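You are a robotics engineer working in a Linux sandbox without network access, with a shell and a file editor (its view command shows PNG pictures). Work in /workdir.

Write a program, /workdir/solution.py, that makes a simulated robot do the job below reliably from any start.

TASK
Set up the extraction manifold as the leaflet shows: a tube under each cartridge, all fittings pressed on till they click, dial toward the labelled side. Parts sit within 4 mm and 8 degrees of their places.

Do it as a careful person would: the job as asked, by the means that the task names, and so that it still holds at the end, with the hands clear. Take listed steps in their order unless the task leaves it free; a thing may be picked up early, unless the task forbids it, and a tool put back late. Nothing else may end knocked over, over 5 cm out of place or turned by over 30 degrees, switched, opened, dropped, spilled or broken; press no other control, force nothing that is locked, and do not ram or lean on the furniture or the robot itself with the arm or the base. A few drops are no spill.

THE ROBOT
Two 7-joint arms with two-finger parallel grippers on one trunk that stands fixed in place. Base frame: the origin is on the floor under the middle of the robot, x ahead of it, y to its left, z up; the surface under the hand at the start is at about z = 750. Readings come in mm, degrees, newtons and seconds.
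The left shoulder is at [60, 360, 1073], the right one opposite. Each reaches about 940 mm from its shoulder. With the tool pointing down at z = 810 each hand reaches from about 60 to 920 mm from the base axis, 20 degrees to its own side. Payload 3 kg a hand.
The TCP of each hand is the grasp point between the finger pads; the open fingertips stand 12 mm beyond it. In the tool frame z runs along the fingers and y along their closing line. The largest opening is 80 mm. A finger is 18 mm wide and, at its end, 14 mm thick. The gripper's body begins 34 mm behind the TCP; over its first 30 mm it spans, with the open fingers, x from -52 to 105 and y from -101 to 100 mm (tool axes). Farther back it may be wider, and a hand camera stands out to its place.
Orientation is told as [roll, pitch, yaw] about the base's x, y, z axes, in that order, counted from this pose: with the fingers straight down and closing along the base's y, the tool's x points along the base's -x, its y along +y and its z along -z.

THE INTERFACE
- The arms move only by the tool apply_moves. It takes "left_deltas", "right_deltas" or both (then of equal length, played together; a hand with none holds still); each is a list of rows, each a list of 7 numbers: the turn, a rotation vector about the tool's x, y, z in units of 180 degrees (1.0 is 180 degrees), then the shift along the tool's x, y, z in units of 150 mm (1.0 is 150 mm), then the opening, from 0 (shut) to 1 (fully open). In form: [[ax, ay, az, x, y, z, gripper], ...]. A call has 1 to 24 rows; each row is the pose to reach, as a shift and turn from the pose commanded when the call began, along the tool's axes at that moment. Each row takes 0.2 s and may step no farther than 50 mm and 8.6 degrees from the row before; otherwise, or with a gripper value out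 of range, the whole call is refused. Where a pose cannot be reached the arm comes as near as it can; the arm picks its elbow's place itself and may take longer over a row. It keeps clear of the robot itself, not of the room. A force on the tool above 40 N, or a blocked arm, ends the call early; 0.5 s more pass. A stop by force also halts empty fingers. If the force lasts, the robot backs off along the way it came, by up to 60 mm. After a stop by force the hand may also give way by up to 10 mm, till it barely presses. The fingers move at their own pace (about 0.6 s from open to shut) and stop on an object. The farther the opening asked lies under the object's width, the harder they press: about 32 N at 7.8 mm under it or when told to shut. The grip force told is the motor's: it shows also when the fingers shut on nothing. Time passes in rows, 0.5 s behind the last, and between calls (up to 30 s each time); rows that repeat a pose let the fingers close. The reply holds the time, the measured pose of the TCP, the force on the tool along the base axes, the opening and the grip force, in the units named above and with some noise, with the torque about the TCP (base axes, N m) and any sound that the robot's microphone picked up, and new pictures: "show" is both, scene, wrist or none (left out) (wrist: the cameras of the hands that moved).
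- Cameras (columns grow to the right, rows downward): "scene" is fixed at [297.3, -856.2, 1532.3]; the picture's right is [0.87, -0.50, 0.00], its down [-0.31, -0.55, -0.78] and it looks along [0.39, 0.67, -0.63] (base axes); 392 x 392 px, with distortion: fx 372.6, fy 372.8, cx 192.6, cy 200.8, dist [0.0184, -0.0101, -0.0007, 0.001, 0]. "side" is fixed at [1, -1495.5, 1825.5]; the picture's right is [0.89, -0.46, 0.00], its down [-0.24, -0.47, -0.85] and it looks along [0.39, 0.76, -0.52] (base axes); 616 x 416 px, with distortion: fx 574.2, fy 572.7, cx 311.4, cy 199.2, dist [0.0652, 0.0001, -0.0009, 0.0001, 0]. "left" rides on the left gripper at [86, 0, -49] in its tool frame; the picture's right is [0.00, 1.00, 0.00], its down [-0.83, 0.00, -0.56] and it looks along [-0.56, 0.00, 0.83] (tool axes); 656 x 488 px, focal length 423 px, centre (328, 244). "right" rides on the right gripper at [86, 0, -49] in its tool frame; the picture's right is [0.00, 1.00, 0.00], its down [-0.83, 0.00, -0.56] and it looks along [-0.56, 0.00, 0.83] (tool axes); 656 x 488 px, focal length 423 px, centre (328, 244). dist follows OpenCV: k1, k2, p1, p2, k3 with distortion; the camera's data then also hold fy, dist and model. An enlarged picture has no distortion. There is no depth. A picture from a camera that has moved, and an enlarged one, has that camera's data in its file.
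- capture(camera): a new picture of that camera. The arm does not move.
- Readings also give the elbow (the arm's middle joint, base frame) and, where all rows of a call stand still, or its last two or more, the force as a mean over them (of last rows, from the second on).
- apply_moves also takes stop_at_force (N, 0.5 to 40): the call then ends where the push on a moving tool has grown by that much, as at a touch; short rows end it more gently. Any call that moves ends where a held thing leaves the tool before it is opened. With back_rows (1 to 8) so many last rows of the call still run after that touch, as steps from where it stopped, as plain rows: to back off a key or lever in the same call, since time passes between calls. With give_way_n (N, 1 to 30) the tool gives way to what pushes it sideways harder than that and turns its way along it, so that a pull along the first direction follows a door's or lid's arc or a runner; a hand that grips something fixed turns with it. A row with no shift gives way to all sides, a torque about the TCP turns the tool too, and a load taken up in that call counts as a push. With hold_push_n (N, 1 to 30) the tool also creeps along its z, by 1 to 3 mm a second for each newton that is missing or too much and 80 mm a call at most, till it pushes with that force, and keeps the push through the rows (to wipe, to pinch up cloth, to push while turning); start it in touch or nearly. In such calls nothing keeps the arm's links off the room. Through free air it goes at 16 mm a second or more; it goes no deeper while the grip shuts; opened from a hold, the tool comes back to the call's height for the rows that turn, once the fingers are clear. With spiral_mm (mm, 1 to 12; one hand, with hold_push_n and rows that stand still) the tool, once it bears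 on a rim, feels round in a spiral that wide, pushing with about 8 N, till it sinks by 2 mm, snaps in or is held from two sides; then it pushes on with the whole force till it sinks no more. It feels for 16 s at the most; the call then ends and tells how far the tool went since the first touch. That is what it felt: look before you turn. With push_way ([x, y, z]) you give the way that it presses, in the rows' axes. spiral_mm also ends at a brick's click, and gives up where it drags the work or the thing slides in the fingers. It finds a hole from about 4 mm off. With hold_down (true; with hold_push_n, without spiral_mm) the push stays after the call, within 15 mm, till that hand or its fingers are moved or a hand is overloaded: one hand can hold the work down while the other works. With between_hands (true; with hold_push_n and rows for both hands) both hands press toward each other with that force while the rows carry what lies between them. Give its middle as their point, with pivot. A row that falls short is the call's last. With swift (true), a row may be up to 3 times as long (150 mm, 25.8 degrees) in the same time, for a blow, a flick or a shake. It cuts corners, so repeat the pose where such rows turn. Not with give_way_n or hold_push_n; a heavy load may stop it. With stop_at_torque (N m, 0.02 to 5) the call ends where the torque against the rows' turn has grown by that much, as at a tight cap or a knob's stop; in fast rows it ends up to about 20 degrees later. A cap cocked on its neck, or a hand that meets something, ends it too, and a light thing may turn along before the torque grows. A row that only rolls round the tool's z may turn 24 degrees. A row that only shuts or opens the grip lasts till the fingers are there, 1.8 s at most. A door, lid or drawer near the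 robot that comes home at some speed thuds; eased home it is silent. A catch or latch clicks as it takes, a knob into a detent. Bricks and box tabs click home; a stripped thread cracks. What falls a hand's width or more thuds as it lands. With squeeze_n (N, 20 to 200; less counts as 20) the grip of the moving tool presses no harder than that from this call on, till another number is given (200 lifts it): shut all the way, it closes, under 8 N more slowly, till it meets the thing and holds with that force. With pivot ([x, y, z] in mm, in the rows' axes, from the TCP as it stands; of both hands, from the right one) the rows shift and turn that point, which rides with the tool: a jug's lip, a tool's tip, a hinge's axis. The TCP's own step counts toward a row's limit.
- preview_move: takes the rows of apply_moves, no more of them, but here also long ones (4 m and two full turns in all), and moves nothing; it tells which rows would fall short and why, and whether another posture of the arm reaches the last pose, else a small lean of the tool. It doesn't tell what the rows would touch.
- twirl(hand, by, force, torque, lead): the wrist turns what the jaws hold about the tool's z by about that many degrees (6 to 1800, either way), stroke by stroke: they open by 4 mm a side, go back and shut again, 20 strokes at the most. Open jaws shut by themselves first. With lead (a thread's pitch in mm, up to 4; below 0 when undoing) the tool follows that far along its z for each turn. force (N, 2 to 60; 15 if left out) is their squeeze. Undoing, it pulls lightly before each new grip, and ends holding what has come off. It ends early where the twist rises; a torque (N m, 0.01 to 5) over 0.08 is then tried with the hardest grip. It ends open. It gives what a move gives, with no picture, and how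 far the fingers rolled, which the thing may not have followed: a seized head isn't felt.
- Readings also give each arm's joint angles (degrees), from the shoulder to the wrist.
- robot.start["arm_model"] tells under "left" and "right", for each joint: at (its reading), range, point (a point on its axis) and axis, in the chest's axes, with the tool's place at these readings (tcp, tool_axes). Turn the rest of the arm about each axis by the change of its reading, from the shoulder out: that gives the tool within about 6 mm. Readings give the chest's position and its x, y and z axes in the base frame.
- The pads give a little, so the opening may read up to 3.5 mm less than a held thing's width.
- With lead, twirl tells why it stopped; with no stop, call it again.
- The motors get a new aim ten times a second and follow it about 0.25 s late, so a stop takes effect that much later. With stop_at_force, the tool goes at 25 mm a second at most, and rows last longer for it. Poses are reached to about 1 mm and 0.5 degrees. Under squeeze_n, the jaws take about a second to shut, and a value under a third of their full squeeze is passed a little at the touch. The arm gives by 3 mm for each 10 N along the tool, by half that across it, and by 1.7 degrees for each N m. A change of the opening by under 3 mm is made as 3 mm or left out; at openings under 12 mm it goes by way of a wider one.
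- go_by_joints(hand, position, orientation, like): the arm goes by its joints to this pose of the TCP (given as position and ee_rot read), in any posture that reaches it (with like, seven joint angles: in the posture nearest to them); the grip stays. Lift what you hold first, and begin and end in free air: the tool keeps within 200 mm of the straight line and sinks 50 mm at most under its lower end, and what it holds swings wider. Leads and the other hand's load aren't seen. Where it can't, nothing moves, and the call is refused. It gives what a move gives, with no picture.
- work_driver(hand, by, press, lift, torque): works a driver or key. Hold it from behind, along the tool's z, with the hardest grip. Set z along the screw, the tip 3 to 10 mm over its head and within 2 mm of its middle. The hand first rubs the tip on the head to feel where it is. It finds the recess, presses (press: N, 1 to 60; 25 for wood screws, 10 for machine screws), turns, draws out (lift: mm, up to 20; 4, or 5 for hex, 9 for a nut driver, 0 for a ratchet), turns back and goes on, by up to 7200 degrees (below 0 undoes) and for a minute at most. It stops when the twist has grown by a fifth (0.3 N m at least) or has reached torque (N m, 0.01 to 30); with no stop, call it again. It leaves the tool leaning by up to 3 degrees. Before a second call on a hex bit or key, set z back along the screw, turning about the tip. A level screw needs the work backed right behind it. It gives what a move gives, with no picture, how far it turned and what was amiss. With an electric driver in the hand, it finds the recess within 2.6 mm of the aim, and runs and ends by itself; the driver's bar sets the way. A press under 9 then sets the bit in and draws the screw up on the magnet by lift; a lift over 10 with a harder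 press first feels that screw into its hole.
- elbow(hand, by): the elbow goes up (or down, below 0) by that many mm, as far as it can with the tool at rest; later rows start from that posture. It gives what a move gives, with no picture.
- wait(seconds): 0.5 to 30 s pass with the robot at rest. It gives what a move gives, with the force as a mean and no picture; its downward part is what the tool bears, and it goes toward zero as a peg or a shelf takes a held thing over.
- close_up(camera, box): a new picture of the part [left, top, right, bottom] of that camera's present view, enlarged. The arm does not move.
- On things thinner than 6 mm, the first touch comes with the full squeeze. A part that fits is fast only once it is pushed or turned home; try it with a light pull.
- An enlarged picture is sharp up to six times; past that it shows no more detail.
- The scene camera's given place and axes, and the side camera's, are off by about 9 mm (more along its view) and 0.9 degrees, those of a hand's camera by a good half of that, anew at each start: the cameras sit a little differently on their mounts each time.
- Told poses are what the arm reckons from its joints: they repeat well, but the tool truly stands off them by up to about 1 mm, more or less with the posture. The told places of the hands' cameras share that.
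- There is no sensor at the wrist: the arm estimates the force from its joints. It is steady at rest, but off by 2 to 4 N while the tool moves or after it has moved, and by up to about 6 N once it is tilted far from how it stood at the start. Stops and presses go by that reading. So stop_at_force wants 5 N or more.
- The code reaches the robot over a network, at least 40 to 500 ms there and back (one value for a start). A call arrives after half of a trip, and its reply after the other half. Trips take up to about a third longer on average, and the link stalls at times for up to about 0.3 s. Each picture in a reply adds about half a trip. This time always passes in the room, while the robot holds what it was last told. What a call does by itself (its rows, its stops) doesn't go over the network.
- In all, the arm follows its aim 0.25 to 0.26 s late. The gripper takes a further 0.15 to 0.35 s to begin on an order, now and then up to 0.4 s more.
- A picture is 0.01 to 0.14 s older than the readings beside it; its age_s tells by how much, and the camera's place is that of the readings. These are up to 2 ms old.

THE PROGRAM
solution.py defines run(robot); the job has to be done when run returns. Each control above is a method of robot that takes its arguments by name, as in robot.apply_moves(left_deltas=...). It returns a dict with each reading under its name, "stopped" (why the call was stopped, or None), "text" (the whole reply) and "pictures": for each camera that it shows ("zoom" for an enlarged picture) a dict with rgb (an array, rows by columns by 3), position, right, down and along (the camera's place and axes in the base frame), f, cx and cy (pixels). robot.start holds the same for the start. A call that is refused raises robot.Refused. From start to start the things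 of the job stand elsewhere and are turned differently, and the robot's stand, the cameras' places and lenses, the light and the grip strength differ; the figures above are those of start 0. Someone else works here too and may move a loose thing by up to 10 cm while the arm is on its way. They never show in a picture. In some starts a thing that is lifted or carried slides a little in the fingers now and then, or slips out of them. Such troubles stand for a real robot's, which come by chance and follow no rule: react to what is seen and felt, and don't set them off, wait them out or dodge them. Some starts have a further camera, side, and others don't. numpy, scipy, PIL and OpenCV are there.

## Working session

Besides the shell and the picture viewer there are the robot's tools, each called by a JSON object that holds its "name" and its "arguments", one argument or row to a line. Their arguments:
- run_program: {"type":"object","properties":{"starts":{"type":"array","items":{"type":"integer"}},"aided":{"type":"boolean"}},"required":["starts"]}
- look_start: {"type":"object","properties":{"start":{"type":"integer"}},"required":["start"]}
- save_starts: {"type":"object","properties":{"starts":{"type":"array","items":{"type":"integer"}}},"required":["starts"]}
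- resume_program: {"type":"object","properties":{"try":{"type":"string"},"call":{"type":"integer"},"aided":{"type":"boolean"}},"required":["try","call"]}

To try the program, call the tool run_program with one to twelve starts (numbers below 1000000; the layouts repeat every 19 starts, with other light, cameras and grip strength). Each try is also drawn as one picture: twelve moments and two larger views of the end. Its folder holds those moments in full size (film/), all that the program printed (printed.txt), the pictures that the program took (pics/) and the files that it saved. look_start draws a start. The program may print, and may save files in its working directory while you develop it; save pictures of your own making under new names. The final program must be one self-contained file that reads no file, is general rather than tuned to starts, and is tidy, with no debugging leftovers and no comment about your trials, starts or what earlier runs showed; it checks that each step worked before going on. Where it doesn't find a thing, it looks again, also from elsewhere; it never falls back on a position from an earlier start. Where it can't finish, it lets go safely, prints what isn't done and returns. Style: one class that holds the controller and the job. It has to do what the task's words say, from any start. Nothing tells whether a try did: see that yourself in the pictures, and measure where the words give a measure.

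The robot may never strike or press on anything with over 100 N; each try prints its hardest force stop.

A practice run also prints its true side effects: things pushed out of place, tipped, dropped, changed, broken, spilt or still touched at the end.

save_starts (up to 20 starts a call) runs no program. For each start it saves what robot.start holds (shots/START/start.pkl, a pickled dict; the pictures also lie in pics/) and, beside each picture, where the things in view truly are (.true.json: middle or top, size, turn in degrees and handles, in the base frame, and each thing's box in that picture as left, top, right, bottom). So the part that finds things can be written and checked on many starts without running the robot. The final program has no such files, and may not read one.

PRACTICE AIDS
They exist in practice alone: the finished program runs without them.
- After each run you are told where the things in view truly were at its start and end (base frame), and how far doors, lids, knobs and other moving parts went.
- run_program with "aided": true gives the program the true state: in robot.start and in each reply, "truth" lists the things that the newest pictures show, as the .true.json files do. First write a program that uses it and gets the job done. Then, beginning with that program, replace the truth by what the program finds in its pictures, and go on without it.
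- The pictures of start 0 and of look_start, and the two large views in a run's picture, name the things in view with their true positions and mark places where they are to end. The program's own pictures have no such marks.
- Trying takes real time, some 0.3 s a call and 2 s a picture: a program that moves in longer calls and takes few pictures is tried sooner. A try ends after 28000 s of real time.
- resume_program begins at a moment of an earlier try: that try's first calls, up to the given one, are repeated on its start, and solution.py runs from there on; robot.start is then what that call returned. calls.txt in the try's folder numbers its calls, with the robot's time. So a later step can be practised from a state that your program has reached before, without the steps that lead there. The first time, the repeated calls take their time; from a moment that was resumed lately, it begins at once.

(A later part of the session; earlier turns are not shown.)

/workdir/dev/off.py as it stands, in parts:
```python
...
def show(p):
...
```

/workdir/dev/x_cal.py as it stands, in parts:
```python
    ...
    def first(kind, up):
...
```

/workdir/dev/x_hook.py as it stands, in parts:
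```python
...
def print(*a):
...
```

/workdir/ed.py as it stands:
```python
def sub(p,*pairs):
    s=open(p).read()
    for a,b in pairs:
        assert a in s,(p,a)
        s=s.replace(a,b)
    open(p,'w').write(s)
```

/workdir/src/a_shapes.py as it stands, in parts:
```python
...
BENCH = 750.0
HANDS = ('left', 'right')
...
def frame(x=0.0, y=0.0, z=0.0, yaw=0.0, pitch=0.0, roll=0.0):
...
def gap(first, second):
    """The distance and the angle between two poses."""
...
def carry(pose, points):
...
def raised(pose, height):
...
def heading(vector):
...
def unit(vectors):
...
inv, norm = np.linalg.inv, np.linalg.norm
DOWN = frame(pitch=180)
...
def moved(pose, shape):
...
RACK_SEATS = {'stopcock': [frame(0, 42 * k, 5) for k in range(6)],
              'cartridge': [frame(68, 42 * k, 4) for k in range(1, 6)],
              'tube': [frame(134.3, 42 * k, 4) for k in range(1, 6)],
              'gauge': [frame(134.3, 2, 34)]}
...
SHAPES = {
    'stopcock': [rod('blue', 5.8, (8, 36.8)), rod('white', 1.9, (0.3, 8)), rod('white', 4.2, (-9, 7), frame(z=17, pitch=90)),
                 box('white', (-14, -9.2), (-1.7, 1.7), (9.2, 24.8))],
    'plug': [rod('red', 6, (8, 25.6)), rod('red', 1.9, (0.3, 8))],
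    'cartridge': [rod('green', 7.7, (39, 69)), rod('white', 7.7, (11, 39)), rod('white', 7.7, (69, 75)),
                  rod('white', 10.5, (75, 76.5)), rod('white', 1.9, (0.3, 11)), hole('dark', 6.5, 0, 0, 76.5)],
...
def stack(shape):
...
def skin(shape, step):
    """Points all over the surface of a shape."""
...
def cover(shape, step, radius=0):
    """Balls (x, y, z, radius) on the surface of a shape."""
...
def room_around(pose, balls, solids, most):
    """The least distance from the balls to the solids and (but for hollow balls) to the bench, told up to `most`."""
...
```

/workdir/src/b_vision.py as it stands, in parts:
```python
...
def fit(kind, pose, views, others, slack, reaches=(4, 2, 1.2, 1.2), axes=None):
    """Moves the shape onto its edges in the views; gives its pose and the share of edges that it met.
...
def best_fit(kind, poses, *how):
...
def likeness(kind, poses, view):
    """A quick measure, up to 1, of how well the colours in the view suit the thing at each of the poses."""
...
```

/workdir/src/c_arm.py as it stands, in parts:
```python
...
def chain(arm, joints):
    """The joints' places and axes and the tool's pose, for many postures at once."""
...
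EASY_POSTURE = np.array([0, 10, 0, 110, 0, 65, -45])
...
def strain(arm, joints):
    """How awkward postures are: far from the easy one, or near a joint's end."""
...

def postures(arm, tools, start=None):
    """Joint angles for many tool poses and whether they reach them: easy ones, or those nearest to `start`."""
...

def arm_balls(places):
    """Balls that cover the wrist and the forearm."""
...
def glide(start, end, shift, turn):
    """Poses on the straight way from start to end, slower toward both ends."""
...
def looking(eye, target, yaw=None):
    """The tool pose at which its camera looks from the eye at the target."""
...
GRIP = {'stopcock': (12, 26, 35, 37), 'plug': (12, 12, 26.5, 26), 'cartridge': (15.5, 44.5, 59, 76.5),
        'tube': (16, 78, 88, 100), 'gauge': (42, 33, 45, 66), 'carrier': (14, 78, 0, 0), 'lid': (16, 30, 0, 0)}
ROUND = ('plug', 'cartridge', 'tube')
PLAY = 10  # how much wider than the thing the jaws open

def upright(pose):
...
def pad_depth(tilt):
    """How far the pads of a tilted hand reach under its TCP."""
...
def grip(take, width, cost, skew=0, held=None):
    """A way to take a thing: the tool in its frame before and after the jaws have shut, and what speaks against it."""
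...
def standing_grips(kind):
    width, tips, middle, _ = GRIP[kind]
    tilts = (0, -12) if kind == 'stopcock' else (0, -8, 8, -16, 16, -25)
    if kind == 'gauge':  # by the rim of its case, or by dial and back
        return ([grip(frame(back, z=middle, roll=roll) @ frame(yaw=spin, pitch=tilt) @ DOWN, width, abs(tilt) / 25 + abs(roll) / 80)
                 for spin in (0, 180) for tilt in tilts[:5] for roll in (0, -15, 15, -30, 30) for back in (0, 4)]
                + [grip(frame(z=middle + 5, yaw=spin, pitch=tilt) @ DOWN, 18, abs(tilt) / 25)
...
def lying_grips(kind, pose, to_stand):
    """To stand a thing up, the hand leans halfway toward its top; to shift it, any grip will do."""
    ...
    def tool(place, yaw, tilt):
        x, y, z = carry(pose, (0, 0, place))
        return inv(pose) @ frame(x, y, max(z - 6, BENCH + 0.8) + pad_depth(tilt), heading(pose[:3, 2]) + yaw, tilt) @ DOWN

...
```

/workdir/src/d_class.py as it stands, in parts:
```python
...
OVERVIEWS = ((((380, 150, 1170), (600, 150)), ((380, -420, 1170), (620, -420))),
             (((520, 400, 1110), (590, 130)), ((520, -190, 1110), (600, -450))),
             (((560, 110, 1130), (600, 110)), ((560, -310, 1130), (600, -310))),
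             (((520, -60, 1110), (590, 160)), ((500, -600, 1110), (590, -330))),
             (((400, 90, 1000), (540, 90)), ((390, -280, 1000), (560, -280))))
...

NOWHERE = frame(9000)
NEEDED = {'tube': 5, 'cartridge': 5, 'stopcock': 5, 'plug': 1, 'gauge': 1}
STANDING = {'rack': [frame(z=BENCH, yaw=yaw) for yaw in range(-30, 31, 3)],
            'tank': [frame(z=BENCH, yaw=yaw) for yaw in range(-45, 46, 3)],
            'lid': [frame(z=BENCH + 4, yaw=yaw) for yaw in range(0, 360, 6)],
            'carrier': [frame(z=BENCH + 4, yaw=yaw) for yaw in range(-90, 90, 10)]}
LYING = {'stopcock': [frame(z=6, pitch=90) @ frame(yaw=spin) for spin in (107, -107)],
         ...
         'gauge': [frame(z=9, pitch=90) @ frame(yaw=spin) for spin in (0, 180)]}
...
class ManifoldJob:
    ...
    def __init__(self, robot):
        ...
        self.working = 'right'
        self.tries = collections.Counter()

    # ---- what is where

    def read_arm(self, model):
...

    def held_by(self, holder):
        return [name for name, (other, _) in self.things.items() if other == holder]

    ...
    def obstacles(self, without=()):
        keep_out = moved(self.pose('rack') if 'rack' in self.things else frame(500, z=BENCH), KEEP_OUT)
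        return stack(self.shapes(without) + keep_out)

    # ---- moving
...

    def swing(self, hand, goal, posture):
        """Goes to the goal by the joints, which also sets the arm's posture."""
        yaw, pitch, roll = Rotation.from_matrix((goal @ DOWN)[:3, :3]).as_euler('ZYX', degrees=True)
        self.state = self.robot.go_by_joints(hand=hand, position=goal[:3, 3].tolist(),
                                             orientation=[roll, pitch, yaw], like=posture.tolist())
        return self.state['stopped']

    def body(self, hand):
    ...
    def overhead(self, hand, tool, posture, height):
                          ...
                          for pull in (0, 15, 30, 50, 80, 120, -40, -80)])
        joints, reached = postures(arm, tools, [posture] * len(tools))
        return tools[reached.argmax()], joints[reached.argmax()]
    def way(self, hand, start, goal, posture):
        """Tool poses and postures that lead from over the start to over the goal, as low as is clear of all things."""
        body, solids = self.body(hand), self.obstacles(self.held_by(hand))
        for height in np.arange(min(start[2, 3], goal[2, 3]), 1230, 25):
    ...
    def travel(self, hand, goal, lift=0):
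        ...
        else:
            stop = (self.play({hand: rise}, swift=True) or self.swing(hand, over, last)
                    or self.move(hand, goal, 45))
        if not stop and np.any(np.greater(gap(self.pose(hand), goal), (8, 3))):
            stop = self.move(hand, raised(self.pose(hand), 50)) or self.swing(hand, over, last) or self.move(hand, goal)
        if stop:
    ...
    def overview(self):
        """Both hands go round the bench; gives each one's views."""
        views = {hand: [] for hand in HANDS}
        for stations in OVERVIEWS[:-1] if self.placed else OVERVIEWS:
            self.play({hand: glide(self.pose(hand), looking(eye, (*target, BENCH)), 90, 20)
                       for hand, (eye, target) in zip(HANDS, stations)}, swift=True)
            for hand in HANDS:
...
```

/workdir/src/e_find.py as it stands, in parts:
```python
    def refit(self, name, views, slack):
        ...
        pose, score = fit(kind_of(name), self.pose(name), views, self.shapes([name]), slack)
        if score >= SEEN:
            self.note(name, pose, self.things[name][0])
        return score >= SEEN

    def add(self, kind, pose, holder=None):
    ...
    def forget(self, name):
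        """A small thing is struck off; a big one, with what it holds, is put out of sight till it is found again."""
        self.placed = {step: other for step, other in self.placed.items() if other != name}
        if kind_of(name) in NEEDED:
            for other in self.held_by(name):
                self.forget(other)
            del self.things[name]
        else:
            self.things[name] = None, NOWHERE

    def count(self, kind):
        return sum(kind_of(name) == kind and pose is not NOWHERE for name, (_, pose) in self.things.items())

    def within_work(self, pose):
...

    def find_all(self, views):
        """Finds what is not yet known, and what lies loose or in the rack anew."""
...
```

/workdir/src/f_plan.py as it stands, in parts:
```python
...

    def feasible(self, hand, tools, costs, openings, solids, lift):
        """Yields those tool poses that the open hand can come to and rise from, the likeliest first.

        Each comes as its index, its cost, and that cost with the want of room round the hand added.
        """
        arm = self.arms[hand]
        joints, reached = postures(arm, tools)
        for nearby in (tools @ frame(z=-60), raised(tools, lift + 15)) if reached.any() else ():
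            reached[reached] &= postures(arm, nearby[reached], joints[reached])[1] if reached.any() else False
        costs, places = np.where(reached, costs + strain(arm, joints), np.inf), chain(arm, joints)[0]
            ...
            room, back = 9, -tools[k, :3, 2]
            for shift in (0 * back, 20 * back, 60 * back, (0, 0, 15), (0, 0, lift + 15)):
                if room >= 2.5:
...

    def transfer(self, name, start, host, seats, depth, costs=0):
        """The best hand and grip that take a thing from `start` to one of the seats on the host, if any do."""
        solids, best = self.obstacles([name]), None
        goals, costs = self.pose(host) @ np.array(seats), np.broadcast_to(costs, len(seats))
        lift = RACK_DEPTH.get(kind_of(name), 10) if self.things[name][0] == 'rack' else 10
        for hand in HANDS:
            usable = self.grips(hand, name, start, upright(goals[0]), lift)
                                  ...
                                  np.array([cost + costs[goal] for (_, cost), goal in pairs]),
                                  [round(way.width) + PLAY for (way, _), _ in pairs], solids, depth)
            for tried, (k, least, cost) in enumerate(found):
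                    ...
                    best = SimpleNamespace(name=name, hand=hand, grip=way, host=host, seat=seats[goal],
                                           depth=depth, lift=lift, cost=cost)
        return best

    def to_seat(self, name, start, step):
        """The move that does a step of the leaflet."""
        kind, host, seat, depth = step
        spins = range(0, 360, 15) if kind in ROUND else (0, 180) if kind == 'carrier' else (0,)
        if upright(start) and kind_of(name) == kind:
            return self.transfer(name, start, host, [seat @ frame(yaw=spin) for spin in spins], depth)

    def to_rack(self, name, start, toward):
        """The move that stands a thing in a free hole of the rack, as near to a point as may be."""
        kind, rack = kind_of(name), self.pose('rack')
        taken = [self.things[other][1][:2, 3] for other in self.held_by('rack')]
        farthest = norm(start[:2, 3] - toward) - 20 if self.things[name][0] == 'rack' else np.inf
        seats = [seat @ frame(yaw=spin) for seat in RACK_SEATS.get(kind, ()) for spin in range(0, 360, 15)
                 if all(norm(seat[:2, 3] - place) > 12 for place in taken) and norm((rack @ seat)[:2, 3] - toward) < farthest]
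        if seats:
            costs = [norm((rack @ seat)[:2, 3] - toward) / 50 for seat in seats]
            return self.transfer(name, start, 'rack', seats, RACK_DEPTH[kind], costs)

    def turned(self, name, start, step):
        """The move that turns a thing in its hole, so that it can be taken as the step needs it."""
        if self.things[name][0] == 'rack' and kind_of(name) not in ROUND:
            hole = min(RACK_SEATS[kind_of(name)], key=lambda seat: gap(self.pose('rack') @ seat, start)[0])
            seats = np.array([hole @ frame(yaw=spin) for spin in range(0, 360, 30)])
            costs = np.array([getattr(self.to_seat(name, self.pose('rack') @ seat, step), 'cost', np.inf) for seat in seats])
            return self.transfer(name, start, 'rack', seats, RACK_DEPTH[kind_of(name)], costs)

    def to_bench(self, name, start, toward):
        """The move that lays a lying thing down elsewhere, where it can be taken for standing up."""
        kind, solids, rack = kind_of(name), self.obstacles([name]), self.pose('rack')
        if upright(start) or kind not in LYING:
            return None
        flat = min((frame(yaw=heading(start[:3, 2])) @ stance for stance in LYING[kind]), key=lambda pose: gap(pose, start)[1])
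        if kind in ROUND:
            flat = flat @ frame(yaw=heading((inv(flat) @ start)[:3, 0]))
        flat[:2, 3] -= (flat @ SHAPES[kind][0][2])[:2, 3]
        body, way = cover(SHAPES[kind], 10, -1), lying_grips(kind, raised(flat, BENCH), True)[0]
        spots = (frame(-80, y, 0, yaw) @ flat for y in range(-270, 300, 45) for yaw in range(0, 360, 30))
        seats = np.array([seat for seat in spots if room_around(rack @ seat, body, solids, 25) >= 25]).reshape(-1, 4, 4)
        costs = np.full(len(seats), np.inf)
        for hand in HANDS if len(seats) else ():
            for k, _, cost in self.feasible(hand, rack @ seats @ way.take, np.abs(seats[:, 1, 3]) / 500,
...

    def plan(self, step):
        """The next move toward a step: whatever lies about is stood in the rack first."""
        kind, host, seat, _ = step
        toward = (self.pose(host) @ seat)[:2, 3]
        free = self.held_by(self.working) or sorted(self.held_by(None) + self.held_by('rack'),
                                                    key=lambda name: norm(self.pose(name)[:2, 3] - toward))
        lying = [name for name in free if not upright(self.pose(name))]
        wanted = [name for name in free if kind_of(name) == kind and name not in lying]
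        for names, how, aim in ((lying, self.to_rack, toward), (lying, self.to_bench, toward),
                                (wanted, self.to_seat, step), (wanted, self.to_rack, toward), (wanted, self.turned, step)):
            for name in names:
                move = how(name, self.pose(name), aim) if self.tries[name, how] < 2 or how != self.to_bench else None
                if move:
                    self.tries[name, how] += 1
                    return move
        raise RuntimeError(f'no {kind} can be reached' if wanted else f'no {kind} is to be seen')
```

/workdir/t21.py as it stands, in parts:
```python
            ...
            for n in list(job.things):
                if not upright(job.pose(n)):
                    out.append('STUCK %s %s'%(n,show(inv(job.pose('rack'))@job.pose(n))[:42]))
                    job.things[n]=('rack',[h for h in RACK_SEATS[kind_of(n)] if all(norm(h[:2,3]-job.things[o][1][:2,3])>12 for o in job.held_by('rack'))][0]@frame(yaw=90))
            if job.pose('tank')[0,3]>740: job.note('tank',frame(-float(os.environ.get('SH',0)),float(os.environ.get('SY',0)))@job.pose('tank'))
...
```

```bash
cd /workdir; export OMP_NUM_THREADS=1 OPENBLAS_NUM_THREADS=1; cat > t42.py <<'E'
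exec(open('/workdir/t22.py').read().split("if __name__")[0])
job=mk(13)
for h in HANDS: print(job.arms[h].low,job.arms[h].high)
job.things['stopcock 1']=('rack',frame(-64.7,16.4,0,-133)@LYING['stopcock'][0])
w=lying_grips('stopcock',job.pose('stopcock 1'),True)[0]
for hole in (2,):
  for spin in range(0,210,30):
    T=job.pose('rack')@RACK_SEATS['stopcock'][hole]@frame(yaw=spin)@w.held
    for h in HANDS:
        j,r=postures(job.arms[h],T[None]); print(tl(T),h,j[0].round(),r,np.round(gap(chain(job.arms[h],j)[2][0],T),1),strain(job.arms[h],j))
E
python t42.py
```

```text
[-160.  -95. -160.   45. -160.  -29. -205.] [160.  95. 160. 170. 160. 175. 115.]
[-160.  -95. -160.   45. -160.  -29. -205.] [160.  95. 160. 170. 160. 175. 115.]
-107/-40 left [  13.   35.    9.  116.   58.   42. -135.] [ True] [0. 0.] [0.32]
-107/-40 right [  47.   74.   -1.   45.  -16.  102. -205.] [False] [38.4  4.9] [2.53]
-77/-40 left [  25.   31.    2.  123.   94.   29. -138.] [ True] [0. 0.] [0.62]
-77/-40 right [ 79.  68. -44.  73.   9.  74. 115.] [False] [0.1 6.2] [1.82]
-47/-40 left [  1.  41.  24. 137. -10. -29. -23.] [False] [7.2 1.9] [1.57]
-47/-40 right [ 74.  52. -30.  95. -23.  47. 115.] [False] [0.  2.4] [1.61]
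-17/-40 left [ 44.  39.  -7. 136.  19. -29.   4.] [False] [18.9  4.8] [1.54]
-17/-40 right [ 71.  45. -28. 109. -51.  23. 115.] [False] [0.  0.9] [1.76]
13/-40 left [  21.   32.   13.  124. -101.   33.  115.] [False] [ 0.3 21.7] [1.92]
13/-40 right [ 80.  51. -34. 120.  15. -14.  35.] [ True] [0. 0.] [0.72]
43/-40 left [ 80.  45. -43. 121. -28.  26. 115.] [False] [0.  0.4] [1.87]
43/-40 right [ 35.  44.   6. 122.   0. -26.  -6.] [ True] [0. 0.] [1.02]
73/-40 left [ 82.  54. -46. 106.   1.  51. 115.] [False] [0.  1.8] [1.82]
73/-40 right [ -4.  53.  43. 120.   6. -10. -62.] [ True] [0. 0.] [0.65]
```

```bash
cd /workdir; python - <<'E'
from ed import sub
s=open('src/f_plan.py').read()
i=s.index("    def plan(self, step):")
s=s[:i]+'''    def plan(self, step):
        """The next move toward a step: the step itself, a stop on the way, or clearing a neighbour away."""
        kind, host, seat, _ = step
        toward = (self.pose(host) @ seat)[:2, 3]
        free = sorted(self.held_by(None) + self.held_by('rack'), key=lambda name: norm(self.pose(name)[:2, 3] - toward))
        wanted = self.held_by(self.working) or [name for name in free if kind_of(name) == kind and self.count(kind)]
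        nearby = [name for name in free if name not in wanted and not upright(self.pose(name))
                  and any(gap(self.pose(name), self.pose(other))[0] < 200 and not upright(self.pose(other)) for other in wanted)]
        for names, how, aim in ((wanted, self.to_seat, step), (wanted, self.to_rack, toward), (wanted, self.turned, step),
                                (wanted, self.to_bench, toward), (nearby, self.to_rack, toward), (nearby, self.to_bench, toward)):
            for name in names:
                move = how(name, self.pose(name), aim) if self.tries[name, how] < 2 or how != self.to_bench else None
                if move:
                    self.tries[name, how] += 1
                    return move
        raise RuntimeError(f'no {kind} can be reached' if wanted else f'no {kind} is to be seen')
'''
open('src/f_plan.py','w').write(s)
s=open('src/c_arm.py').read()
i=s.index("def postures(arm"); j=s.index("def arm_balls")
s=s[:i]+'''def nearest_postures(arm, tools, joints, easing=0):
    """Joint angles near the given ones for many tool poses, and whether they reach them."""
    for count in range(easing + 8):
        joints = np.clip(joints, arm.low, arm.high)
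        places, axes, now = chain(arm, joints)
        turn = Rotation.from_matrix(tools[:, :3, :3] @ now[:, :3, :3].transpose(0, 2, 1)).as_rotvec()
        error = np.c_[(tools[:, :3, 3] - now[:, :3, 3]) / 300, turn]
        levers = np.concatenate([np.cross(axes, now[:, None, :3, 3] - places) / 300, axes], 2)
        ease = np.zeros_like(joints)
        if count < easing:
            ease = np.radians(np.stack([strain(arm, joints - k) - strain(arm, joints + k) for k in np.eye(7)], 1) * 500)
            ease = np.clip(ease, -0.1, 0.1)
        miss = (error - np.einsum('nji,nj->ni', levers, ease))[..., None]
        step = ease + (levers @ np.linalg.solve(levers.transpose(0, 2, 1) @ levers + 0.002 * np.eye(6), miss))[..., 0]
        last, joints = joints, joints + np.degrees(step / np.maximum(1, np.abs(step).max(1, keepdims=True) / 0.35))
    return last, norm(error, axis=1) < 0.005


def postures(arm, tools):
    """Easy joint angles for many tool poses, with the forearm twisted where need be, and whether they reach them."""
    side = np.sign(arm.axis[0][2])
    bearing = heading((tools[:, :3, 3] - carry(arm.chest, arm.point[0])).T)
    roll = side * (bearing - heading(tools[:, :3, 1].T) + 90)
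    joints, reached = np.zeros((len(tools), 7)), np.zeros(len(tools), bool)
    for twisted in (0, 110, -110):
        seeds = np.tile(EASY_POSTURE, (len(tools), 1)).astype(float)
        seeds[:, 0], seeds[:, 4], seeds[:, 6] = side * bearing, twisted, (roll - twisted + 225) % 360 - 225
        if not reached.all():
            joints[~reached], reached[~reached] = nearest_postures(arm, tools[~reached], seeds[~reached], 24)
    return joints, reached


'''+s[j:]
open('src/c_arm.py','w').write(s)
sub('src/f_plan.py',("postures(arm, nearby[reached], joints[reached])","nearest_postures(arm, nearby[reached], joints[reached])"))
sub('src/d_class.py',("joints, reached = postures(arm, tools, [posture] * len(tools))","joints, reached = nearest_postures(arm, tools, [posture] * len(tools))"))
E
export OMP_NUM_THREADS=1 OPENBLAS_NUM_THREADS=1; python t42.py
python - <<'E'
from ed import sub
sub('/workdir/t21.py',("if not upright(job.pose(n)):","if (s,n) in ((1,'stopcock 5'),(10,'cartridge 4'),(12,'stopcock 4'),(14,'cartridge 4'),(14,'cartridge 5'),(16,'stopcock 5')):"),
("                    out.append('STUCK %s %s'%(n,show(inv(job.pose('rack'))@job.pose(n))[:42]))\n",""),("[0]@frame(yaw=90))","[-1]@frame(yaw=90))"))
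E
(SH=0 python t21.py 0 1 2 3 4 5 6 7 8 9 > o1.txt 2>&1 &  SH=0 python t21.py 10 11 12 13 14 15 16 17 18 > o2.txt 2>&1; wait); cat o1.txt o2.txt
```

```text
[-160.  -95. -160.   45. -160.  -29. -205.] [160.  95. 160. 170. 160. 175. 115.]
[-160.  -95. -160.   45. -160.  -29. -205.] [160.  95. 160. 170. 160. 175. 115.]
-107/-40 left [  13.   35.    9.  116.   58.   42. -135.] [ True] [0. 0.] [0.32]
-107/-40 right [  47.   74.   -1.   45.  -16.  102. -205.] [False] [38.4  4.8] [2.53]
-77/-40 left [  24.   31.    3.  123.   94.   28. -138.] [ True] [0. 0.] [0.62]
-77/-40 right [  39.   59.   17.   71.  -45.   84. -205.] [False] [0.1 9. ] [1.56]
-47/-40 left [  42.   32.  -10.  122.  136.   18. -144.] [ True] [0. 0.] [1.19]
-47/-40 right [ 89.  61. -47.  96.   1.  44. 103.] [ True] [0. 0.] [0.83]
-17/-40 left [  86.   50.  -46.  119.  148.   12. -102.] [ True] [0. 0.] [1.76]
-17/-40 right [  34.   42.   14.  106.  -81.   43. -205.] [False] [ 0.2 27.4] [1.73]
13/-40 left [ 64.  48. -15. 112. 100. -26. -37.] [ True] [0. 0.] [1.62]
13/-40 right [ 80.  51. -35. 121.  12. -14.  37.] [ True] [0. 0.] [0.73]
43/-40 left [  25.   35.   14.  117.  -73.   50. -205.] [False] [ 0.1 15.4] [1.64]
43/-40 right [ 35.  44.   6. 122.   0. -26.  -6.] [ True] [0. 0.] [1.02]
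73/-40 left [  27.   42.   15.  103.  -51.   67. -205.] [False] [0.  7.6] [1.51]
73/-40 right [ -4.  53.  43. 120.   8. -10. -64.] [ True] [0. 0.] [0.66]
0 rack 662,-16 n 36 t 52 FAIL no plug can be reached  -77.4  -61.6    6.0 lean  90.0 to   99.0  | FAIL no cartridge can be reached  -52.4   -1.4    7.2 lean  87.5 to  120.8  | FAIL no gauge can be reached  134.1    2.0   34.0 lean   0.1 to  120.7 
1 rack 662,-115 n 30 t 51 ga1 R -177/8r15>-58/8r15 @134,2 2.2 | ga1 R 120/8>-0/8 0.9
2 rack 560,-16 n 32 t 30 st3 L 109/20>-91/20 @-80,-22 3.1 | FAIL no cartridge can be reached  -58.6   -4.5    7.2 lean  87.5 to  113.3  | ga1 R -0/8>-1/8 0.5
3 rack 564,35 n 32 t 54 ga1 L -90/-0>-60/0 @134,2 0.9 | ga1 R 30/8>1/8 0.8
4 rack 462,-16 n 31 t 44 FAIL no cartridge can be reached  -82.9   -8.9    7.2 lean  87.5 to   87.0  | ga1 R -4/15r-16>-4/15r-16 1.0
5 rack 513,84 n 32 t 52 FAIL no cartridge can be reached  -66.4    7.2    7.3 lean  87.5 to -104.6  | ga1 L -8/14r-31>-12/14r-31 1.8
6 rack 512,-17 n 31 t 48 FAIL no plug can be reached  -78.3  -16.7    6.0 lean  90.0 to   95.8  | FAIL no cartridge can be reached  -66.6    7.3    7.3 lean  87.5 to -104.4  | ga1 R -0/8>-4/8 0.7
7 rack 611,-65 n 29 t 35 ga1 R -0/8>0/8 0.6
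8 rack 663,-66 n 33 t 47 FAIL no gauge can be reached  134.2    1.8   34.0 lean   0.0 to  120.9 
9 rack 562,-116 n 32 t 49 ga1 R 90/8>120/8 @134,2 1.3 | ga1 R 30/16>-3/16 0.8
10 rack 562,-66 n 32 t 62 ga1 L -91/0>-60/0 @134,2 0.8 | ga1 R 30/8>9/8 0.7
11 rack 513,34 n 30 t 36 FAIL no stopcock can be reached   -1.2  -78.2    6.0 lean  90.0 to  -20.5  | FAIL no cartridge can be reached  -56.2   -3.4    7.2 lean  87.5 to  116.2  | ga1 L -8/14r-31>-9/14r-31 1.9
12 rack 462,83 n 29 t 31 FAIL no stopcock can be reached    2.5 -190.6    6.0 lean  90.2 to   12.6  | ga1 L -4/15r-15>-7/15r-16 1.0
13 rack 563,-16 n 33 t 41 ga1 R -0/8>2/8 0.7
14 rack 663,36 n 33 t 47 FAIL no gauge can be reached  134.1    2.0   34.0 lean   0.2 to -146.7 
15 rack 512,84 n 30 t 53 ga1 L -8/14r-31>-14/14r-31 1.8
16 rack 512,-65 n 30 t 30 FAIL no cartridge can be reached  -74.7   -8.7    7.2 lean  87.5 to   95.6  | ga1 R -4/15r-16>-4/15r-16 1.2
17 rack 613,-66 n 31 t 42 st4 R -1/-0>89/-0 @-80,-22 0.7 | ga1 L 179/0r30>-90/0r30 @134,2 2.2 | ga1 R 90/16>-2/16 1.0
18 rack 661,-16 n 34 t 47 FAIL no cartridge can be reached  -63.3   -6.3    7.2 lean  87.5 to  108.1  | FAIL no gauge can be reached  134.3    2.2   33.9 lean   0.1 to  124.6 
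```

```bash
cd /workdir; cat > t43.py <<'E'
exec(open('/workdir/t22.py').read().split("if __name__")[0])
def built(s,upto):
    job=mk(s)
    for step in range(upto):
        kind,host,seat,depth=STEPS[step]; host=job.placed.get(host,host)
        n=[n for n in job.things if kind_of(n)==kind and n not in job.placed.values()][0]
        job.things[n]=(host,seat); job.placed[step]=n
    return job
if __name__=='__main__':
  for s in (0,8,14,18,1):
    for sh in ((0,0),(-25,0),(-45,0),(-32,-32)):
        job=built(s,18); job.note('tank',frame(*sh)@job.pose('tank'))
        goal=job.pose('lid')@STEPS[18][2]; ways=standing_grips('gauge'); o=[]
        for h in HANDS:
            f=sorted(job.feasible(h,np.array([goal@w.held for w in ways]),np.array([w.cost for w in ways]),[round(w.width)+PLAY for w in ways],job.obstacles(['gauge 1']),10),key=lambda e:e[2])
            o+=['%s %s r%.0f %.1f'%(h[0],tl(goal@ways[k].held),Rotation.from_matrix((goal@ways[k].held@DOWN)[:3,:3]).as_euler('ZYX',degrees=True)[2],c) for k,_,c in f[:5]]
        m=job.plan(STEPS[18]) if 0 else None
        print(s,sh,goal[:3,3].round(),o)
    st=job.pose('gauge 1'); print('   take',show(st),[(h,[tl(st@w.take) for w,c in job.grips(h,'gauge 1',st,True,10)][:12]) for h in HANDS])
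E
export OMP_NUM_THREADS=1 OPENBLAS_NUM_THREADS=1; python t43.py
```

```text
0 (0, 0) [ 808. -202.  884.] []
0 (-25, 0) [ 783. -202.  884.] ['r -4/8 r0 0.5', 'r -4/8 r0 0.8', 'r 4/14 r31 1.9']
0 (-45, 0) [ 763. -202.  884.] ['r -4/8 r0 0.4', 'r -4/8 r0 0.8', 'r 0/15 r16 0.9', 'r 0/15 r16 1.0', 'r 4/14 r31 1.2']
0 (-32, -32) [ 776. -234.  884.] ['r -4/8 r0 0.5', 'r -4/8 r0 0.8', 'r 4/14 r31 1.2', 'r 4/14 r31 1.9']
   take  796.2  -14.4  784.0 lean   0.1 to  120.6  x-axis   -0.6/  0.1 [('left', ['2/-8', '2/-8', '-178/8', '-178/8', '-1/-16', '-1/-16', '179/16', '179/16', '-1/-0', '4/-15', '4/-15', '-176/15']), ('right', ['-1/-8', '179/8', '-1/-16', '-1/-16', '179/16', '179/16', '-1/-8', '179/8', '4/-15', '-176/15', '4/-15', '-176/15'])]
8 (0, 0) [ 807. -262.  884.] []
8 (-25, 0) [ 782. -262.  884.] ['r -0/8 r-0 0.4', 'r -0/8 r-0 0.8']
8 (-45, 0) [ 762. -262.  884.] ['r -0/8 r-0 0.4', 'r -0/8 r-0 0.8', 'r 4/15 r16 0.9', 'r 4/15 r16 1.0', 'r 8/14 r31 1.2']
8 (-32, -32) [ 775. -294.  884.] ['r -0/8 r-0 0.4', 'r -0/8 r-0 0.8']
   take  796.9  -64.5  784.0 lean   0.0 to  120.1  x-axis    0.4/  0.0 [('left', ['5/-15', '-175/15', '5/-15', '-175/15', '4/-7', '-176/7', '4/-7', '9/-14', '9/-14', '-176/7', '-171/14', '-171/14']), ('right', ['90/-8', '0/-8', '0/-8', '-180/8', '-180/8', '90/0', '0/-0', '-90/8', '-180/0', '0/-16', '0/-16', '-180/16'])]
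14 (0, 0) [ 810. -162.  884.] []
14 (-25, 0) [ 785. -162.  884.] []
14 (-45, 0) [ 765. -162.  884.] ['r -2/8 r0 0.5', 'r -2/8 r0 0.8', 'r 6/14 r31 1.2', 'r 6/14 r31 1.9']
14 (-32, -32) [ 778. -194.  884.] ['r -2/8 r0 0.5', 'r -2/8 r0 0.8', 'r 6/14 r31 1.9']
   take  797.4   37.8  784.0 lean   0.2 to -144.7  x-axis    0.1/  0.1 [('left', ['0/-0', '0/-8', '0/-8', '-180/0', '0/-0', '-180/8', '-180/8', '2/-8', '2/-8', '-180/0', '0/-0', '0/-0']), ('right', ['0/-16', '-180/16', '-4/-16', '-4/-16', '-2/-8', '176/16', '176/16', '178/8', '0/-16', '-180/16', '-2/-8', '178/8'])]
18 (0, 0) [ 810. -218.  884.] []
18 (-25, 0) [ 785. -218.  884.] ['r 1/8 r-0 0.5', 'r 1/8 r-0 0.8']
18 (-45, 0) [ 765. -218.  884.] ['r 1/8 r-0 0.4', 'r 1/8 r-0 0.8', 'r 5/15 r16 1.0', 'r 9/14 r31 1.2', 'r 9/14 r31 1.9']
18 (-32, -32) [ 778. -250.  884.] ['r 1/8 r-0 0.4', 'r 1/8 r-0 0.8']
   take  795.5  -13.2  783.8 lean   0.1 to  123.9  x-axis   -0.9/  0.0 [('left', ['1/-8', '1/-8', '-179/8', '-179/8', '-1/-16', '-1/-16', '179/16', '179/16', '-1/-0', '3/-15', '3/-15', '179/0']), ('right', ['-1/-8', '-3/-8', '-3/-8', '179/8', '-1/-0', '177/8', '177/8', '-1/-16', '-1/-16', '179/0', '179/16', '179/16'])]
1 (0, 0) [ 806. -312.  884.] ['r -0/8 r-0 0.8']
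1 (-25, 0) [ 781. -312.  884.] ['r -0/8 r-0 0.4', 'r -0/8 r-0 0.8']
1 (-45, 0) [ 761. -312.  884.] ['r -0/8 r-0 0.4', 'r -0/16 r-0 0.7', 'r -0/16 r-0 0.7', 'r -0/8 r-0 0.8', 'r 4/15 r16 0.9']
1 (-32, -32) [ 774. -344.  884.] ['r -0/8 r-0 0.4', 'r -0/8 r-0 0.8']
   take  796.2 -113.8  783.8 lean   0.2 to  120.1  x-axis    0.5/  0.1 [('left', ['9/-14', '-171/14', '-171/14']), ('right', ['90/0', '0/-0', '0/-0', '-180/0', '-180/0', '90/-8', '-90/-0', '0/-8', '0/-8', '90/8', '-180/8', '-180/8'])]
```

```bash
cd /workdir; python - <<'E'
from ed import sub
sub('src/c_arm.py',
("""        'tube': (16, 78, 88, 100), 'gauge': (42, 33, 45, 66), 'carrier': (14, 78, 0, 0), 'lid': (16, 30, 0, 0)}
ROUND = ('plug', 'cartridge', 'tube')
""","""        'tube': (16, 78, 88, 100), 'gauge': (42, 33, 45, 66), 'carrier': (14, 78, 0, 0), 'lid': (16, 30, 0, 0),
        'tank': (5, 105, 0, 0)}
ROUND = ('plug', 'cartridge', 'tube')
STICKS = ('tube', 'cartridge')
"""),
("""    tilts = (0, -12) if kind == 'stopcock' else (0, -8, 8, -16, 16, -25)
""","""    tilts = (0, -12) if kind == 'stopcock' else (0, -8, 8, -16, 16, -25)
    if kind == 'tank':  # by its front wall
        return [grip(frame(-45, z=tips + pad_depth(0), yaw=spin) @ DOWN, width, 0) for spin in (-90, 90)]
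"""),
("max(z - 6, BENCH + 0.8)","max(z - 5.2, BENCH + 0.8)"))
s=open('src/c_arm.py').read()
s=s.rstrip()+'''


def strokes(kind, pose):
    """Straight pushes with a stick on a lying thing: where they begin, their way, and where they may take its middle."""
    length, body = GRIP[kind][3], carry(pose, skin(SHAPES[kind], 3))
    middle = carry(pose, (0, 0, length / 2))
    for yaw, aside in itertools.product(range(0, 360, 15), np.array([0, -0.1, 0.1, -0.25, 0.25, -0.4, 0.4]) * length):
        line = frame(*middle[:2], BENCH + 2.5, yaw) @ frame(y=aside)
        ahead, beside, _ = carry(inv(line), body).T
        if np.abs(beside).min() < 2:
            behind = ahead[np.abs(beside) < 11].min() - 12
            way = line[:3, 0] * (ahead[np.abs(beside) < 2].min() - behind + 30)
            yield frame(*carry(line, (behind, 0, 0))), way, middle + line[:3, 0] * 38 / (1 + (5 * aside / length) ** 2)


'''
open('src/c_arm.py','w').write(s)

sub('src/d_class.py',
("NOWHERE = frame(9000)\n","REACH = 738  # how far from its shoulder a hand can hold the gauge, clear of the cartridges\n\n"),
("""        self.tries = collections.Counter()
""","""        self.tries = collections.Counter()
        self.spent = []  # tool poses at which something went wrong
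        self.taken_at = None
"""),
("""    def held_by(self, holder):
""","""    def base(self, name):
        \"\"\"The lowest thing of the stack that a thing is part of.\"\"\"
        holder = self.things[name][0]
        return self.base(holder) if holder in self.things else name

    def shift(self, name, pose):
        \"\"\"Notes that a thing has moved, and its whole stack with it.\"\"\"
        base = self.base(name)
        self.note(base, pose @ inv(self.pose(name)) @ self.pose(base))

    def held_by(self, holder):
"""),
("""        return stack(self.shapes(without) + keep_out)
""","""        return stack(self.shapes([*without, *self.held_by(self.working)]) + keep_out)
"""),
("""    def swing(self, hand, goal, posture):
        \"\"\"Goes to the goal by the joints, which also sets the arm's posture.\"\"\"
        yaw, pitch, roll = Rotation.from_matrix((goal @ DOWN)[:3, :3]).as_euler('ZYX', degrees=True)
        self.state = self.robot.go_by_joints(hand=hand, position=goal[:3, 3].tolist(),
                                             orientation=[roll, pitch, yaw], like=posture.tolist())
        return self.state['stopped']
""","""    def swing(self, hand, posture, halvings=3):
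        \"\"\"Goes to a posture by the joints, in shorter legs where that is refused; tells why it stopped, if it did.\"\"\"
        goal = chain(self.arms[hand], posture[None])[2][0]
        yaw, pitch, roll = Rotation.from_matrix((goal @ DOWN)[:3, :3]).as_euler('ZYX', degrees=True)
        try:
            self.state = self.robot.go_by_joints(hand=hand, position=goal[:3, 3].tolist(),
                                                 orientation=[roll, pitch, yaw], like=posture.tolist())
        except self.robot.Refused as refusal:
            halfway = (self.joints(hand) + posture) / 2
            return self.swing(hand, halfway, halvings - 1) or self.swing(hand, posture, halvings - 1) if halvings else str(refusal)
        return self.state['stopped']
"""),
("self.body(hand), self.obstacles(self.held_by(hand))","self.body(hand), self.obstacles()"),
("or self.swing(hand, over, last)\n                    or self.move(hand, goal, 45))","or self.swing(hand, last)\n                    or self.move(hand, goal, 45))"),
("self.swing(hand, over, last) or self.move(hand, goal)","self.swing(hand, last) or self.move(hand, goal)"),
("""        \"\"\"Both hands go round the bench; gives each one's views.\"\"\"
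        views = {hand: [] for hand in HANDS}
        for stations in OVERVIEWS[:-1] if self.placed else OVERVIEWS:
            self.play({hand: glide(self.pose(hand), looking(eye, (*target, BENCH)), 90, 20)
""","""        \"\"\"Both hands go round the bench, by another way each time; gives each one's views.\"\"\"
        views, aside = {hand: [] for hand in HANDS}, (0, (0, 50, 20), (-30, -50, 20))[self.tries['overview'] % 3]
        self.tries['overview'] += 1
        for stations in OVERVIEWS[:-1] if self.placed else OVERVIEWS:
            self.play({hand: glide(self.pose(hand), looking(np.add(eye, aside), (*target, BENCH)), 90, 20)
"""))

sub('src/e_find.py',
("""        if score >= SEEN:
            self.note(name, pose, self.things[name][0])
        return score >= SEEN
""","""        if score >= SEEN:
            self.note(name, pose, self.things[name][0])
        return score >= SEEN
"""),
("""        \"\"\"A small thing is struck off; a big one, with what it holds, is put out of sight till it is found again.\"\"\"
        self.placed = {step: other for step, other in self.placed.items() if other != name}
        if kind_of(name) in NEEDED:
            for other in self.held_by(name):
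                self.forget(other)
            del self.things[name]
        else:
            self.things[name] = None, NOWHERE

    def count(self, kind):
        return sum(kind_of(name) == kind and pose is not NOWHERE for name, (_, pose) in self.things.items())
""","""        for other in self.held_by(name):
            self.forget(other)
        self.placed = {step: other for step, other in self.placed.items() if other != name}
        del self.things[name]

    def count(self, kind):
        return sum(kind_of(name) == kind for name in self.things)
"""))
s=open('src/e_find.py').read()
i=s.index("    def find_all(self, views):")
s=s[:i]+'''    def find_lying(self, views, level=BENCH):
        for kind, number in NEEDED.items():
            stances = [frame(z=level, yaw=yaw) @ stance for yaw in range(0, 360, 15) for stance in LYING[kind]]
            self.find(kind, number, views, stances, LOOSE)

    def find_stack(self, views):
        \"\"\"Finds the tank anew by the topmost big thing in it. Till it shows elsewhere, it counts as where it was.\"\"\"
        top = [name for name in ('tank', 'carrier', 'lid') if name in self.things and self.base(name) == 'tank'][-1]
        pose, score = fit(top, self.pose(top), views, self.shapes([top]), UPRIGHT)
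        if score < SURE:
            known, self.things = self.things, {name: self.things[name] for name in self.things if self.base(name) != 'tank'}
            self.find(top, 1, views, [frame(z=pose[2, 3], yaw=yaw) for yaw in range(-45, 46, 3)], UPRIGHT)
            found, self.things = self.things.get(top), known
            pose = found[1] if found else pose if score >= SEEN else self.pose(top)
        self.shift(top, pose)

    def find_all(self, views):
        \"\"\"Finds what is not yet known, and what lies loose or in the rack anew.\"\"\"
        for name in self.held_by(None) + self.held_by('rack'):
            if name not in ('rack', 'tank'):
                self.forget(name)
        if 'tank' in self.things:
            self.find_stack(views)
        for kind, stances in STANDING.items():
            self.find(kind, 1, views, stances, UPRIGHT)
        for kind, seats in RACK_SEATS.items():
            for seat in seats if 'rack' in self.things else ():
                spins = range(0, 360, 45) if kind == 'stopcock' else (0,)
                poses = np.array([self.pose('rack') @ seat @ frame(yaw=spin) for spin in spins])
                if max(likeness(kind, poses, view).max() for view in views) > 0.15:
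                    pose, score = best_fit(kind, poses, views, self.shapes(), SEATED, (3, 2))
                    if score >= SEEN:
                        self.add(kind, pose, 'rack')
        self.find_lying(views)

'''
open('src/e_find.py','w').write(s)

s=open('src/f_plan.py').read()
i=s.index("    def to_seat(self")
s=s[:i]+'''    def to_seat(self, name, start, step):
        \"\"\"The move that does a step of the leaflet.\"\"\"
        kind, host, seat, depth = step
        spins = range(0, 360, 15) if kind in ROUND else (0, 180) if kind == 'carrier' else (0,)
        if upright(start) and kind_of(name) == kind:
            return self.transfer(name, start, host, [seat @ frame(yaw=spin) for spin in spins], depth)

    def free_holes(self, kind):
        taken = [self.things[other][1][:2, 3] for other in self.held_by('rack')]
        return np.array([seat @ frame(yaw=spin) for seat in RACK_SEATS.get(kind, ()) for spin in range(0, 360, 15)
                         if all(norm(seat[:2, 3] - place) > 12 for place in taken)]).reshape(-1, 4, 4)

    def to_rack(self, name, start, _):
        \"\"\"The move that stands a thing in a free hole of the rack, as near to the tank as may be.\"\"\"
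        holder, now = self.things[name]
        seats = self.free_holes(kind_of(name))
        seats = seats[seats[:, 1, 3] < (now[1, 3] - 20 if holder == 'rack' else np.inf)]
        if len(seats):
            return self.transfer(name, start, 'rack', seats, RACK_DEPTH[kind_of(name)], seats[:, 1, 3] / 100)

    def turned(self, name, start, step):
        \"\"\"The move that turns a thing in its hole, so that it can be taken as the step needs it.\"\"\"
        if self.things[name][0] == 'rack' and kind_of(name) not in ROUND:
            hole = min(RACK_SEATS[kind_of(name)], key=lambda seat: gap(self.pose('rack') @ seat, start)[0])
            seats = np.array([hole @ frame(yaw=spin) for spin in range(0, 360, 30)])
            costs = np.array([getattr(self.to_seat(name, self.pose('rack') @ seat, step), 'cost', np.inf) for seat in seats])
            return self.transfer(name, start, 'rack', seats, RACK_DEPTH[kind_of(name)], costs)

    def to_bench(self, name, start, _):
        \"\"\"The move that lays a lying thing down elsewhere, where it can be taken for standing up.\"\"\"
        kind, solids, rack = kind_of(name), self.obstacles([name]), self.pose('rack')
        if upright(start) or kind not in LYING or self.tries[name] >= 3:
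            return None
        flat = min((frame(yaw=heading(start[:3, 2])) @ stance for stance in LYING[kind]), key=lambda pose: gap(pose, start)[1])
        if kind in ROUND:
            flat = flat @ frame(yaw=heading((inv(flat) @ start)[:3, 0]))
        flat[:2, 3] -= (flat @ SHAPES[kind][0][2])[:2, 3]
        body, way = cover(SHAPES[kind], 10, -1), lying_grips(kind, raised(flat, BENCH), True)[0]
        spots = (frame(-80, y, 0, yaw) @ flat for y in range(-270, 300, 45) for yaw in range(0, 360, 30))
        seats = np.array([seat for seat in spots if room_around(rack @ seat, body, solids, 25) >= 25]).reshape(-1, 4, 4)
        holes, costs = self.free_holes(kind), np.full(len(seats), np.inf)
        for hand in HANDS if len(seats) and len(holes) else ():
            standing = self.feasible(hand, rack @ holes @ way.held, holes[:, 1, 3] / 200, way.opening, solids, 10)
            for _, _, later in itertools.islice(standing, 1):
                for k, _, cost in self.feasible(hand, rack @ seats @ way.take, np.abs(seats[:, 1, 3]) / 500, way.opening, solids, 10):
                    costs[k] = min(costs[k], cost + later)
        if np.isfinite(costs).any():
            return self.transfer(name, start, 'rack', seats[np.isfinite(costs)], 0, costs[np.isfinite(costs)], self.lay)

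    def swept(self, name, start, _):
        \"\"\"The move that pushes a lying thing toward the open, with a tube or a cartridge for a stick.\"\"\"
        def cramped(point):
            room = room_around(frame(*point[:2], BENCH + 6), np.array([[0, 0, 0, -1e-6]]), solids, 60)
            return 60 - room + max(0, carry(inv(rack), point)[0] + 60)

        sticks = [other for other in self.held_by(self.working) or self.held_by('rack') if kind_of(other) in STICKS]
        if upright(start) or not sticks or self.things[name][0] or self.tries[name] >= 20:
            return None
        solids, rack, pushes = self.obstacles([name]), self.pose('rack'), []
        shaft = np.array([[0, 0, height, 8.0] for height in range(12, 80, 6)])
        now = cramped(carry(start, (0, 0, GRIP[kind_of(name)][3] / 2)))
        for begin, way, outcome in strokes(kind_of(name), start):
            room = min(room_around(frame(*way * share) @ begin, shaft, solids, 6) for share in np.linspace(0, 1, 7))
            if room >= 2 and cramped(outcome) < now - 4:
                pushes.append((cramped(outcome) / 8 - room / 4, begin, way))
        pushes = [(cost, inv(rack) @ begin @ frame(yaw=spin), way)
                  for cost, begin, way in sorted(pushes, key=lambda push: push[0])[:8] for spin in range(0, 360, 30)]
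        for stick in sorted(sticks, key=lambda other: (STICKS.index(kind_of(other)), -self.pose(other)[1, 3])) if pushes else ():
            costs, seats, ways = zip(*pushes)
            move = self.transfer(stick, self.pose(stick), 'rack', seats, 0, costs, functools.partial(self.sweep, name), ways)
            if move:
                return move

    def near_tank(self):
        \"\"\"Where the tank is to stand: as it does, or up to 4 cm nearer, so that the gauge's socket is within reach.\"\"\"
        socket = carry(self.pose('tank'), (37, 0, 0))[:2]
        inward = min((carry(arm.chest, arm.point[0])[:2] - socket for arm in self.arms.values()), key=norm)
        return frame(*unit(inward) * np.clip(norm(inward) - REACH, 0, 40) * (not self.tries['tank'])) @ self.pose('tank')

    def choose(self, names, step):
        \"\"\"The best move for one of these things: the step itself, a stop on the way, or clearing a neighbour away.\"\"\"
        nearby = [name for name in self.held_by(None) if name not in names and not upright(self.pose(name))
                  and any(gap(self.pose(name), self.pose(other))[0] < 200 and not upright(self.pose(other)) for other in names)]
        for these, how in ((names, self.to_seat), (names, self.to_rack), (names, self.turned), (names, self.to_bench),
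                           (names, self.swept), (nearby, self.to_rack), (nearby, self.to_bench)):
            for name in these:
                move = how(name, self.pose(name), step)
                if move:
                    return move

    def make_room(self, step):
        \"\"\"Before the tank is built on: the move that clears away what lies beside it, or that draws it nearer.\"\"\"
        place = self.near_tank()
        walls = stack(moved(place, SHAPES['tank']))
        move = self.choose([name for name in self.held_by(None) if not upright(self.pose(name))
                            and room_around(self.pose(name), cover(SHAPES[kind_of(name)], 10, -1), walls, 65) < 65], step)
        if not move and gap(place, self.pose('tank'))[0] > 5:
            return self.transfer('tank', self.pose('tank'), 'rack', [inv(self.pose('rack')) @ place], 0, act=self.draw)
        return move

    def plan(self, step):
        \"\"\"The next move toward a step. What the hand holds comes first, and one stick is kept while it may be needed.\"\"\"
        kind, held = step[0], self.held_by(self.working)
        if 'rack' not in self.things or 'tank' not in self.things:
            raise RuntimeError('the rack and the tank are not both to be seen')
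        wanted = sorted((name for name in self.held_by(None) + self.held_by('rack') if kind_of(name) == kind),
                        key=lambda name: gap(self.pose(name), self.pose('tank'))[0])
        lying = [name for name in wanted if not upright(self.pose(name))]
        move = None if self.placed else self.make_room(step)
        if lying and kind in STICKS and len(wanted) - len(lying) + len(held) < 2:
            move = self.choose(lying, step)
        move = move or self.choose(held if kind in map(kind_of, held) else wanted, step)
        if held and not (move and move.name in held):
            move = self.choose(held, step)
        if not move:
            raise RuntimeError(f'no {kind} can be reached' if wanted or held else f'no {kind} is to be seen')
        return move
'''
open('src/f_plan.py','w').write(s)
sub('src/f_plan.py',
("    def feasible(self, hand, tools, costs, openings, solids, lift):","    def feasible(self, hand, tools, costs, openings, solids, lift, ways=0):"),
("""        \"\"\"Yields those tool poses that the open hand can come to and rise from, the likeliest first.
""","""        \"\"\"Yields those tool poses that the open hand can come to, go their way from and rise from, the likeliest first.
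"""),
("""        arm = self.arms[hand]
        joints, reached = postures(arm, tools)
""","""        arm, openings, ways = self.arms[hand], np.broadcast_to(openings, len(tools)), np.broadcast_to(ways, (len(tools), 3))
        joints, reached = postures(arm, tools)
        for spent in self.spent:
            costs = costs + 1.5 * (norm((tools - spent)[:, :3] * [40, 40, 40, 1], axis=(1, 2)) < 15)
"""),
("for shift in (0 * back, 20 * back, 60 * back, (0, 0, 15), (0, 0, lift + 15)):","for shift in (0 * back, 20 * back, 60 * back, (0, 0, 15), (0, 0, lift + 15), ways[k])[:5 + ways[k].any()]:"),
("    def transfer(self, name, start, host, seats, depth, costs=0):","    def transfer(self, name, start, host, seats, depth, costs=0, act=None, ways=0):"),
("""np.broadcast_to(costs, len(seats))
""","""np.broadcast_to(costs, len(seats))
        ways = np.broadcast_to(ways, (len(seats), 3))
"""),
("for (way, _), _ in pairs], solids, depth)","for (way, _), _ in pairs], solids, depth,\n                                  [ways[goal] for _, goal in pairs])"),
("""                                           depth=depth, lift=lift, cost=cost)""","""                                           depth=depth, lift=lift, cost=cost, act=act or self.put, way=ways[goal])"""))
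E
grep -n "base\b" src/*.py | head -20
```

```text
src/a_shapes.py:84:def box(colour, x, y, z, base=frame()):
src/a_shapes.py:86:    return NAMES.index(colour), False, base @ frame(*(low + high) / 2), (high - low) / 2
src/a_shapes.py:89:def rod(colour, radius, z, base=frame()):
src/a_shapes.py:90:    return NAMES.index(colour), True, base @ frame(z=np.mean(z)), np.array([radius, radius, np.ptp(z) / 2])
src/b_vision.py:181:    `slack` is how far it may shift along and turn about `axes` (the base's, at its mark, if left out).
src/d_class.py:89:    def base(self, name):
src/d_class.py:92:        return self.base(holder) if holder in self.things else name
src/d_class.py:96:        base = self.base(name)
src/d_class.py:97:        self.note(base, pose @ inv(self.pose(name)) @ self.pose(base))
src/e_find.py:75:        top = [name for name in ('tank', 'carrier', 'lid') if name in self.things and self.base(name) == 'tank'][-1]
src/e_find.py:78:            known, self.things = self.things, {name: self.things[name] for name in self.things if self.base(name) != 'tank'}
```

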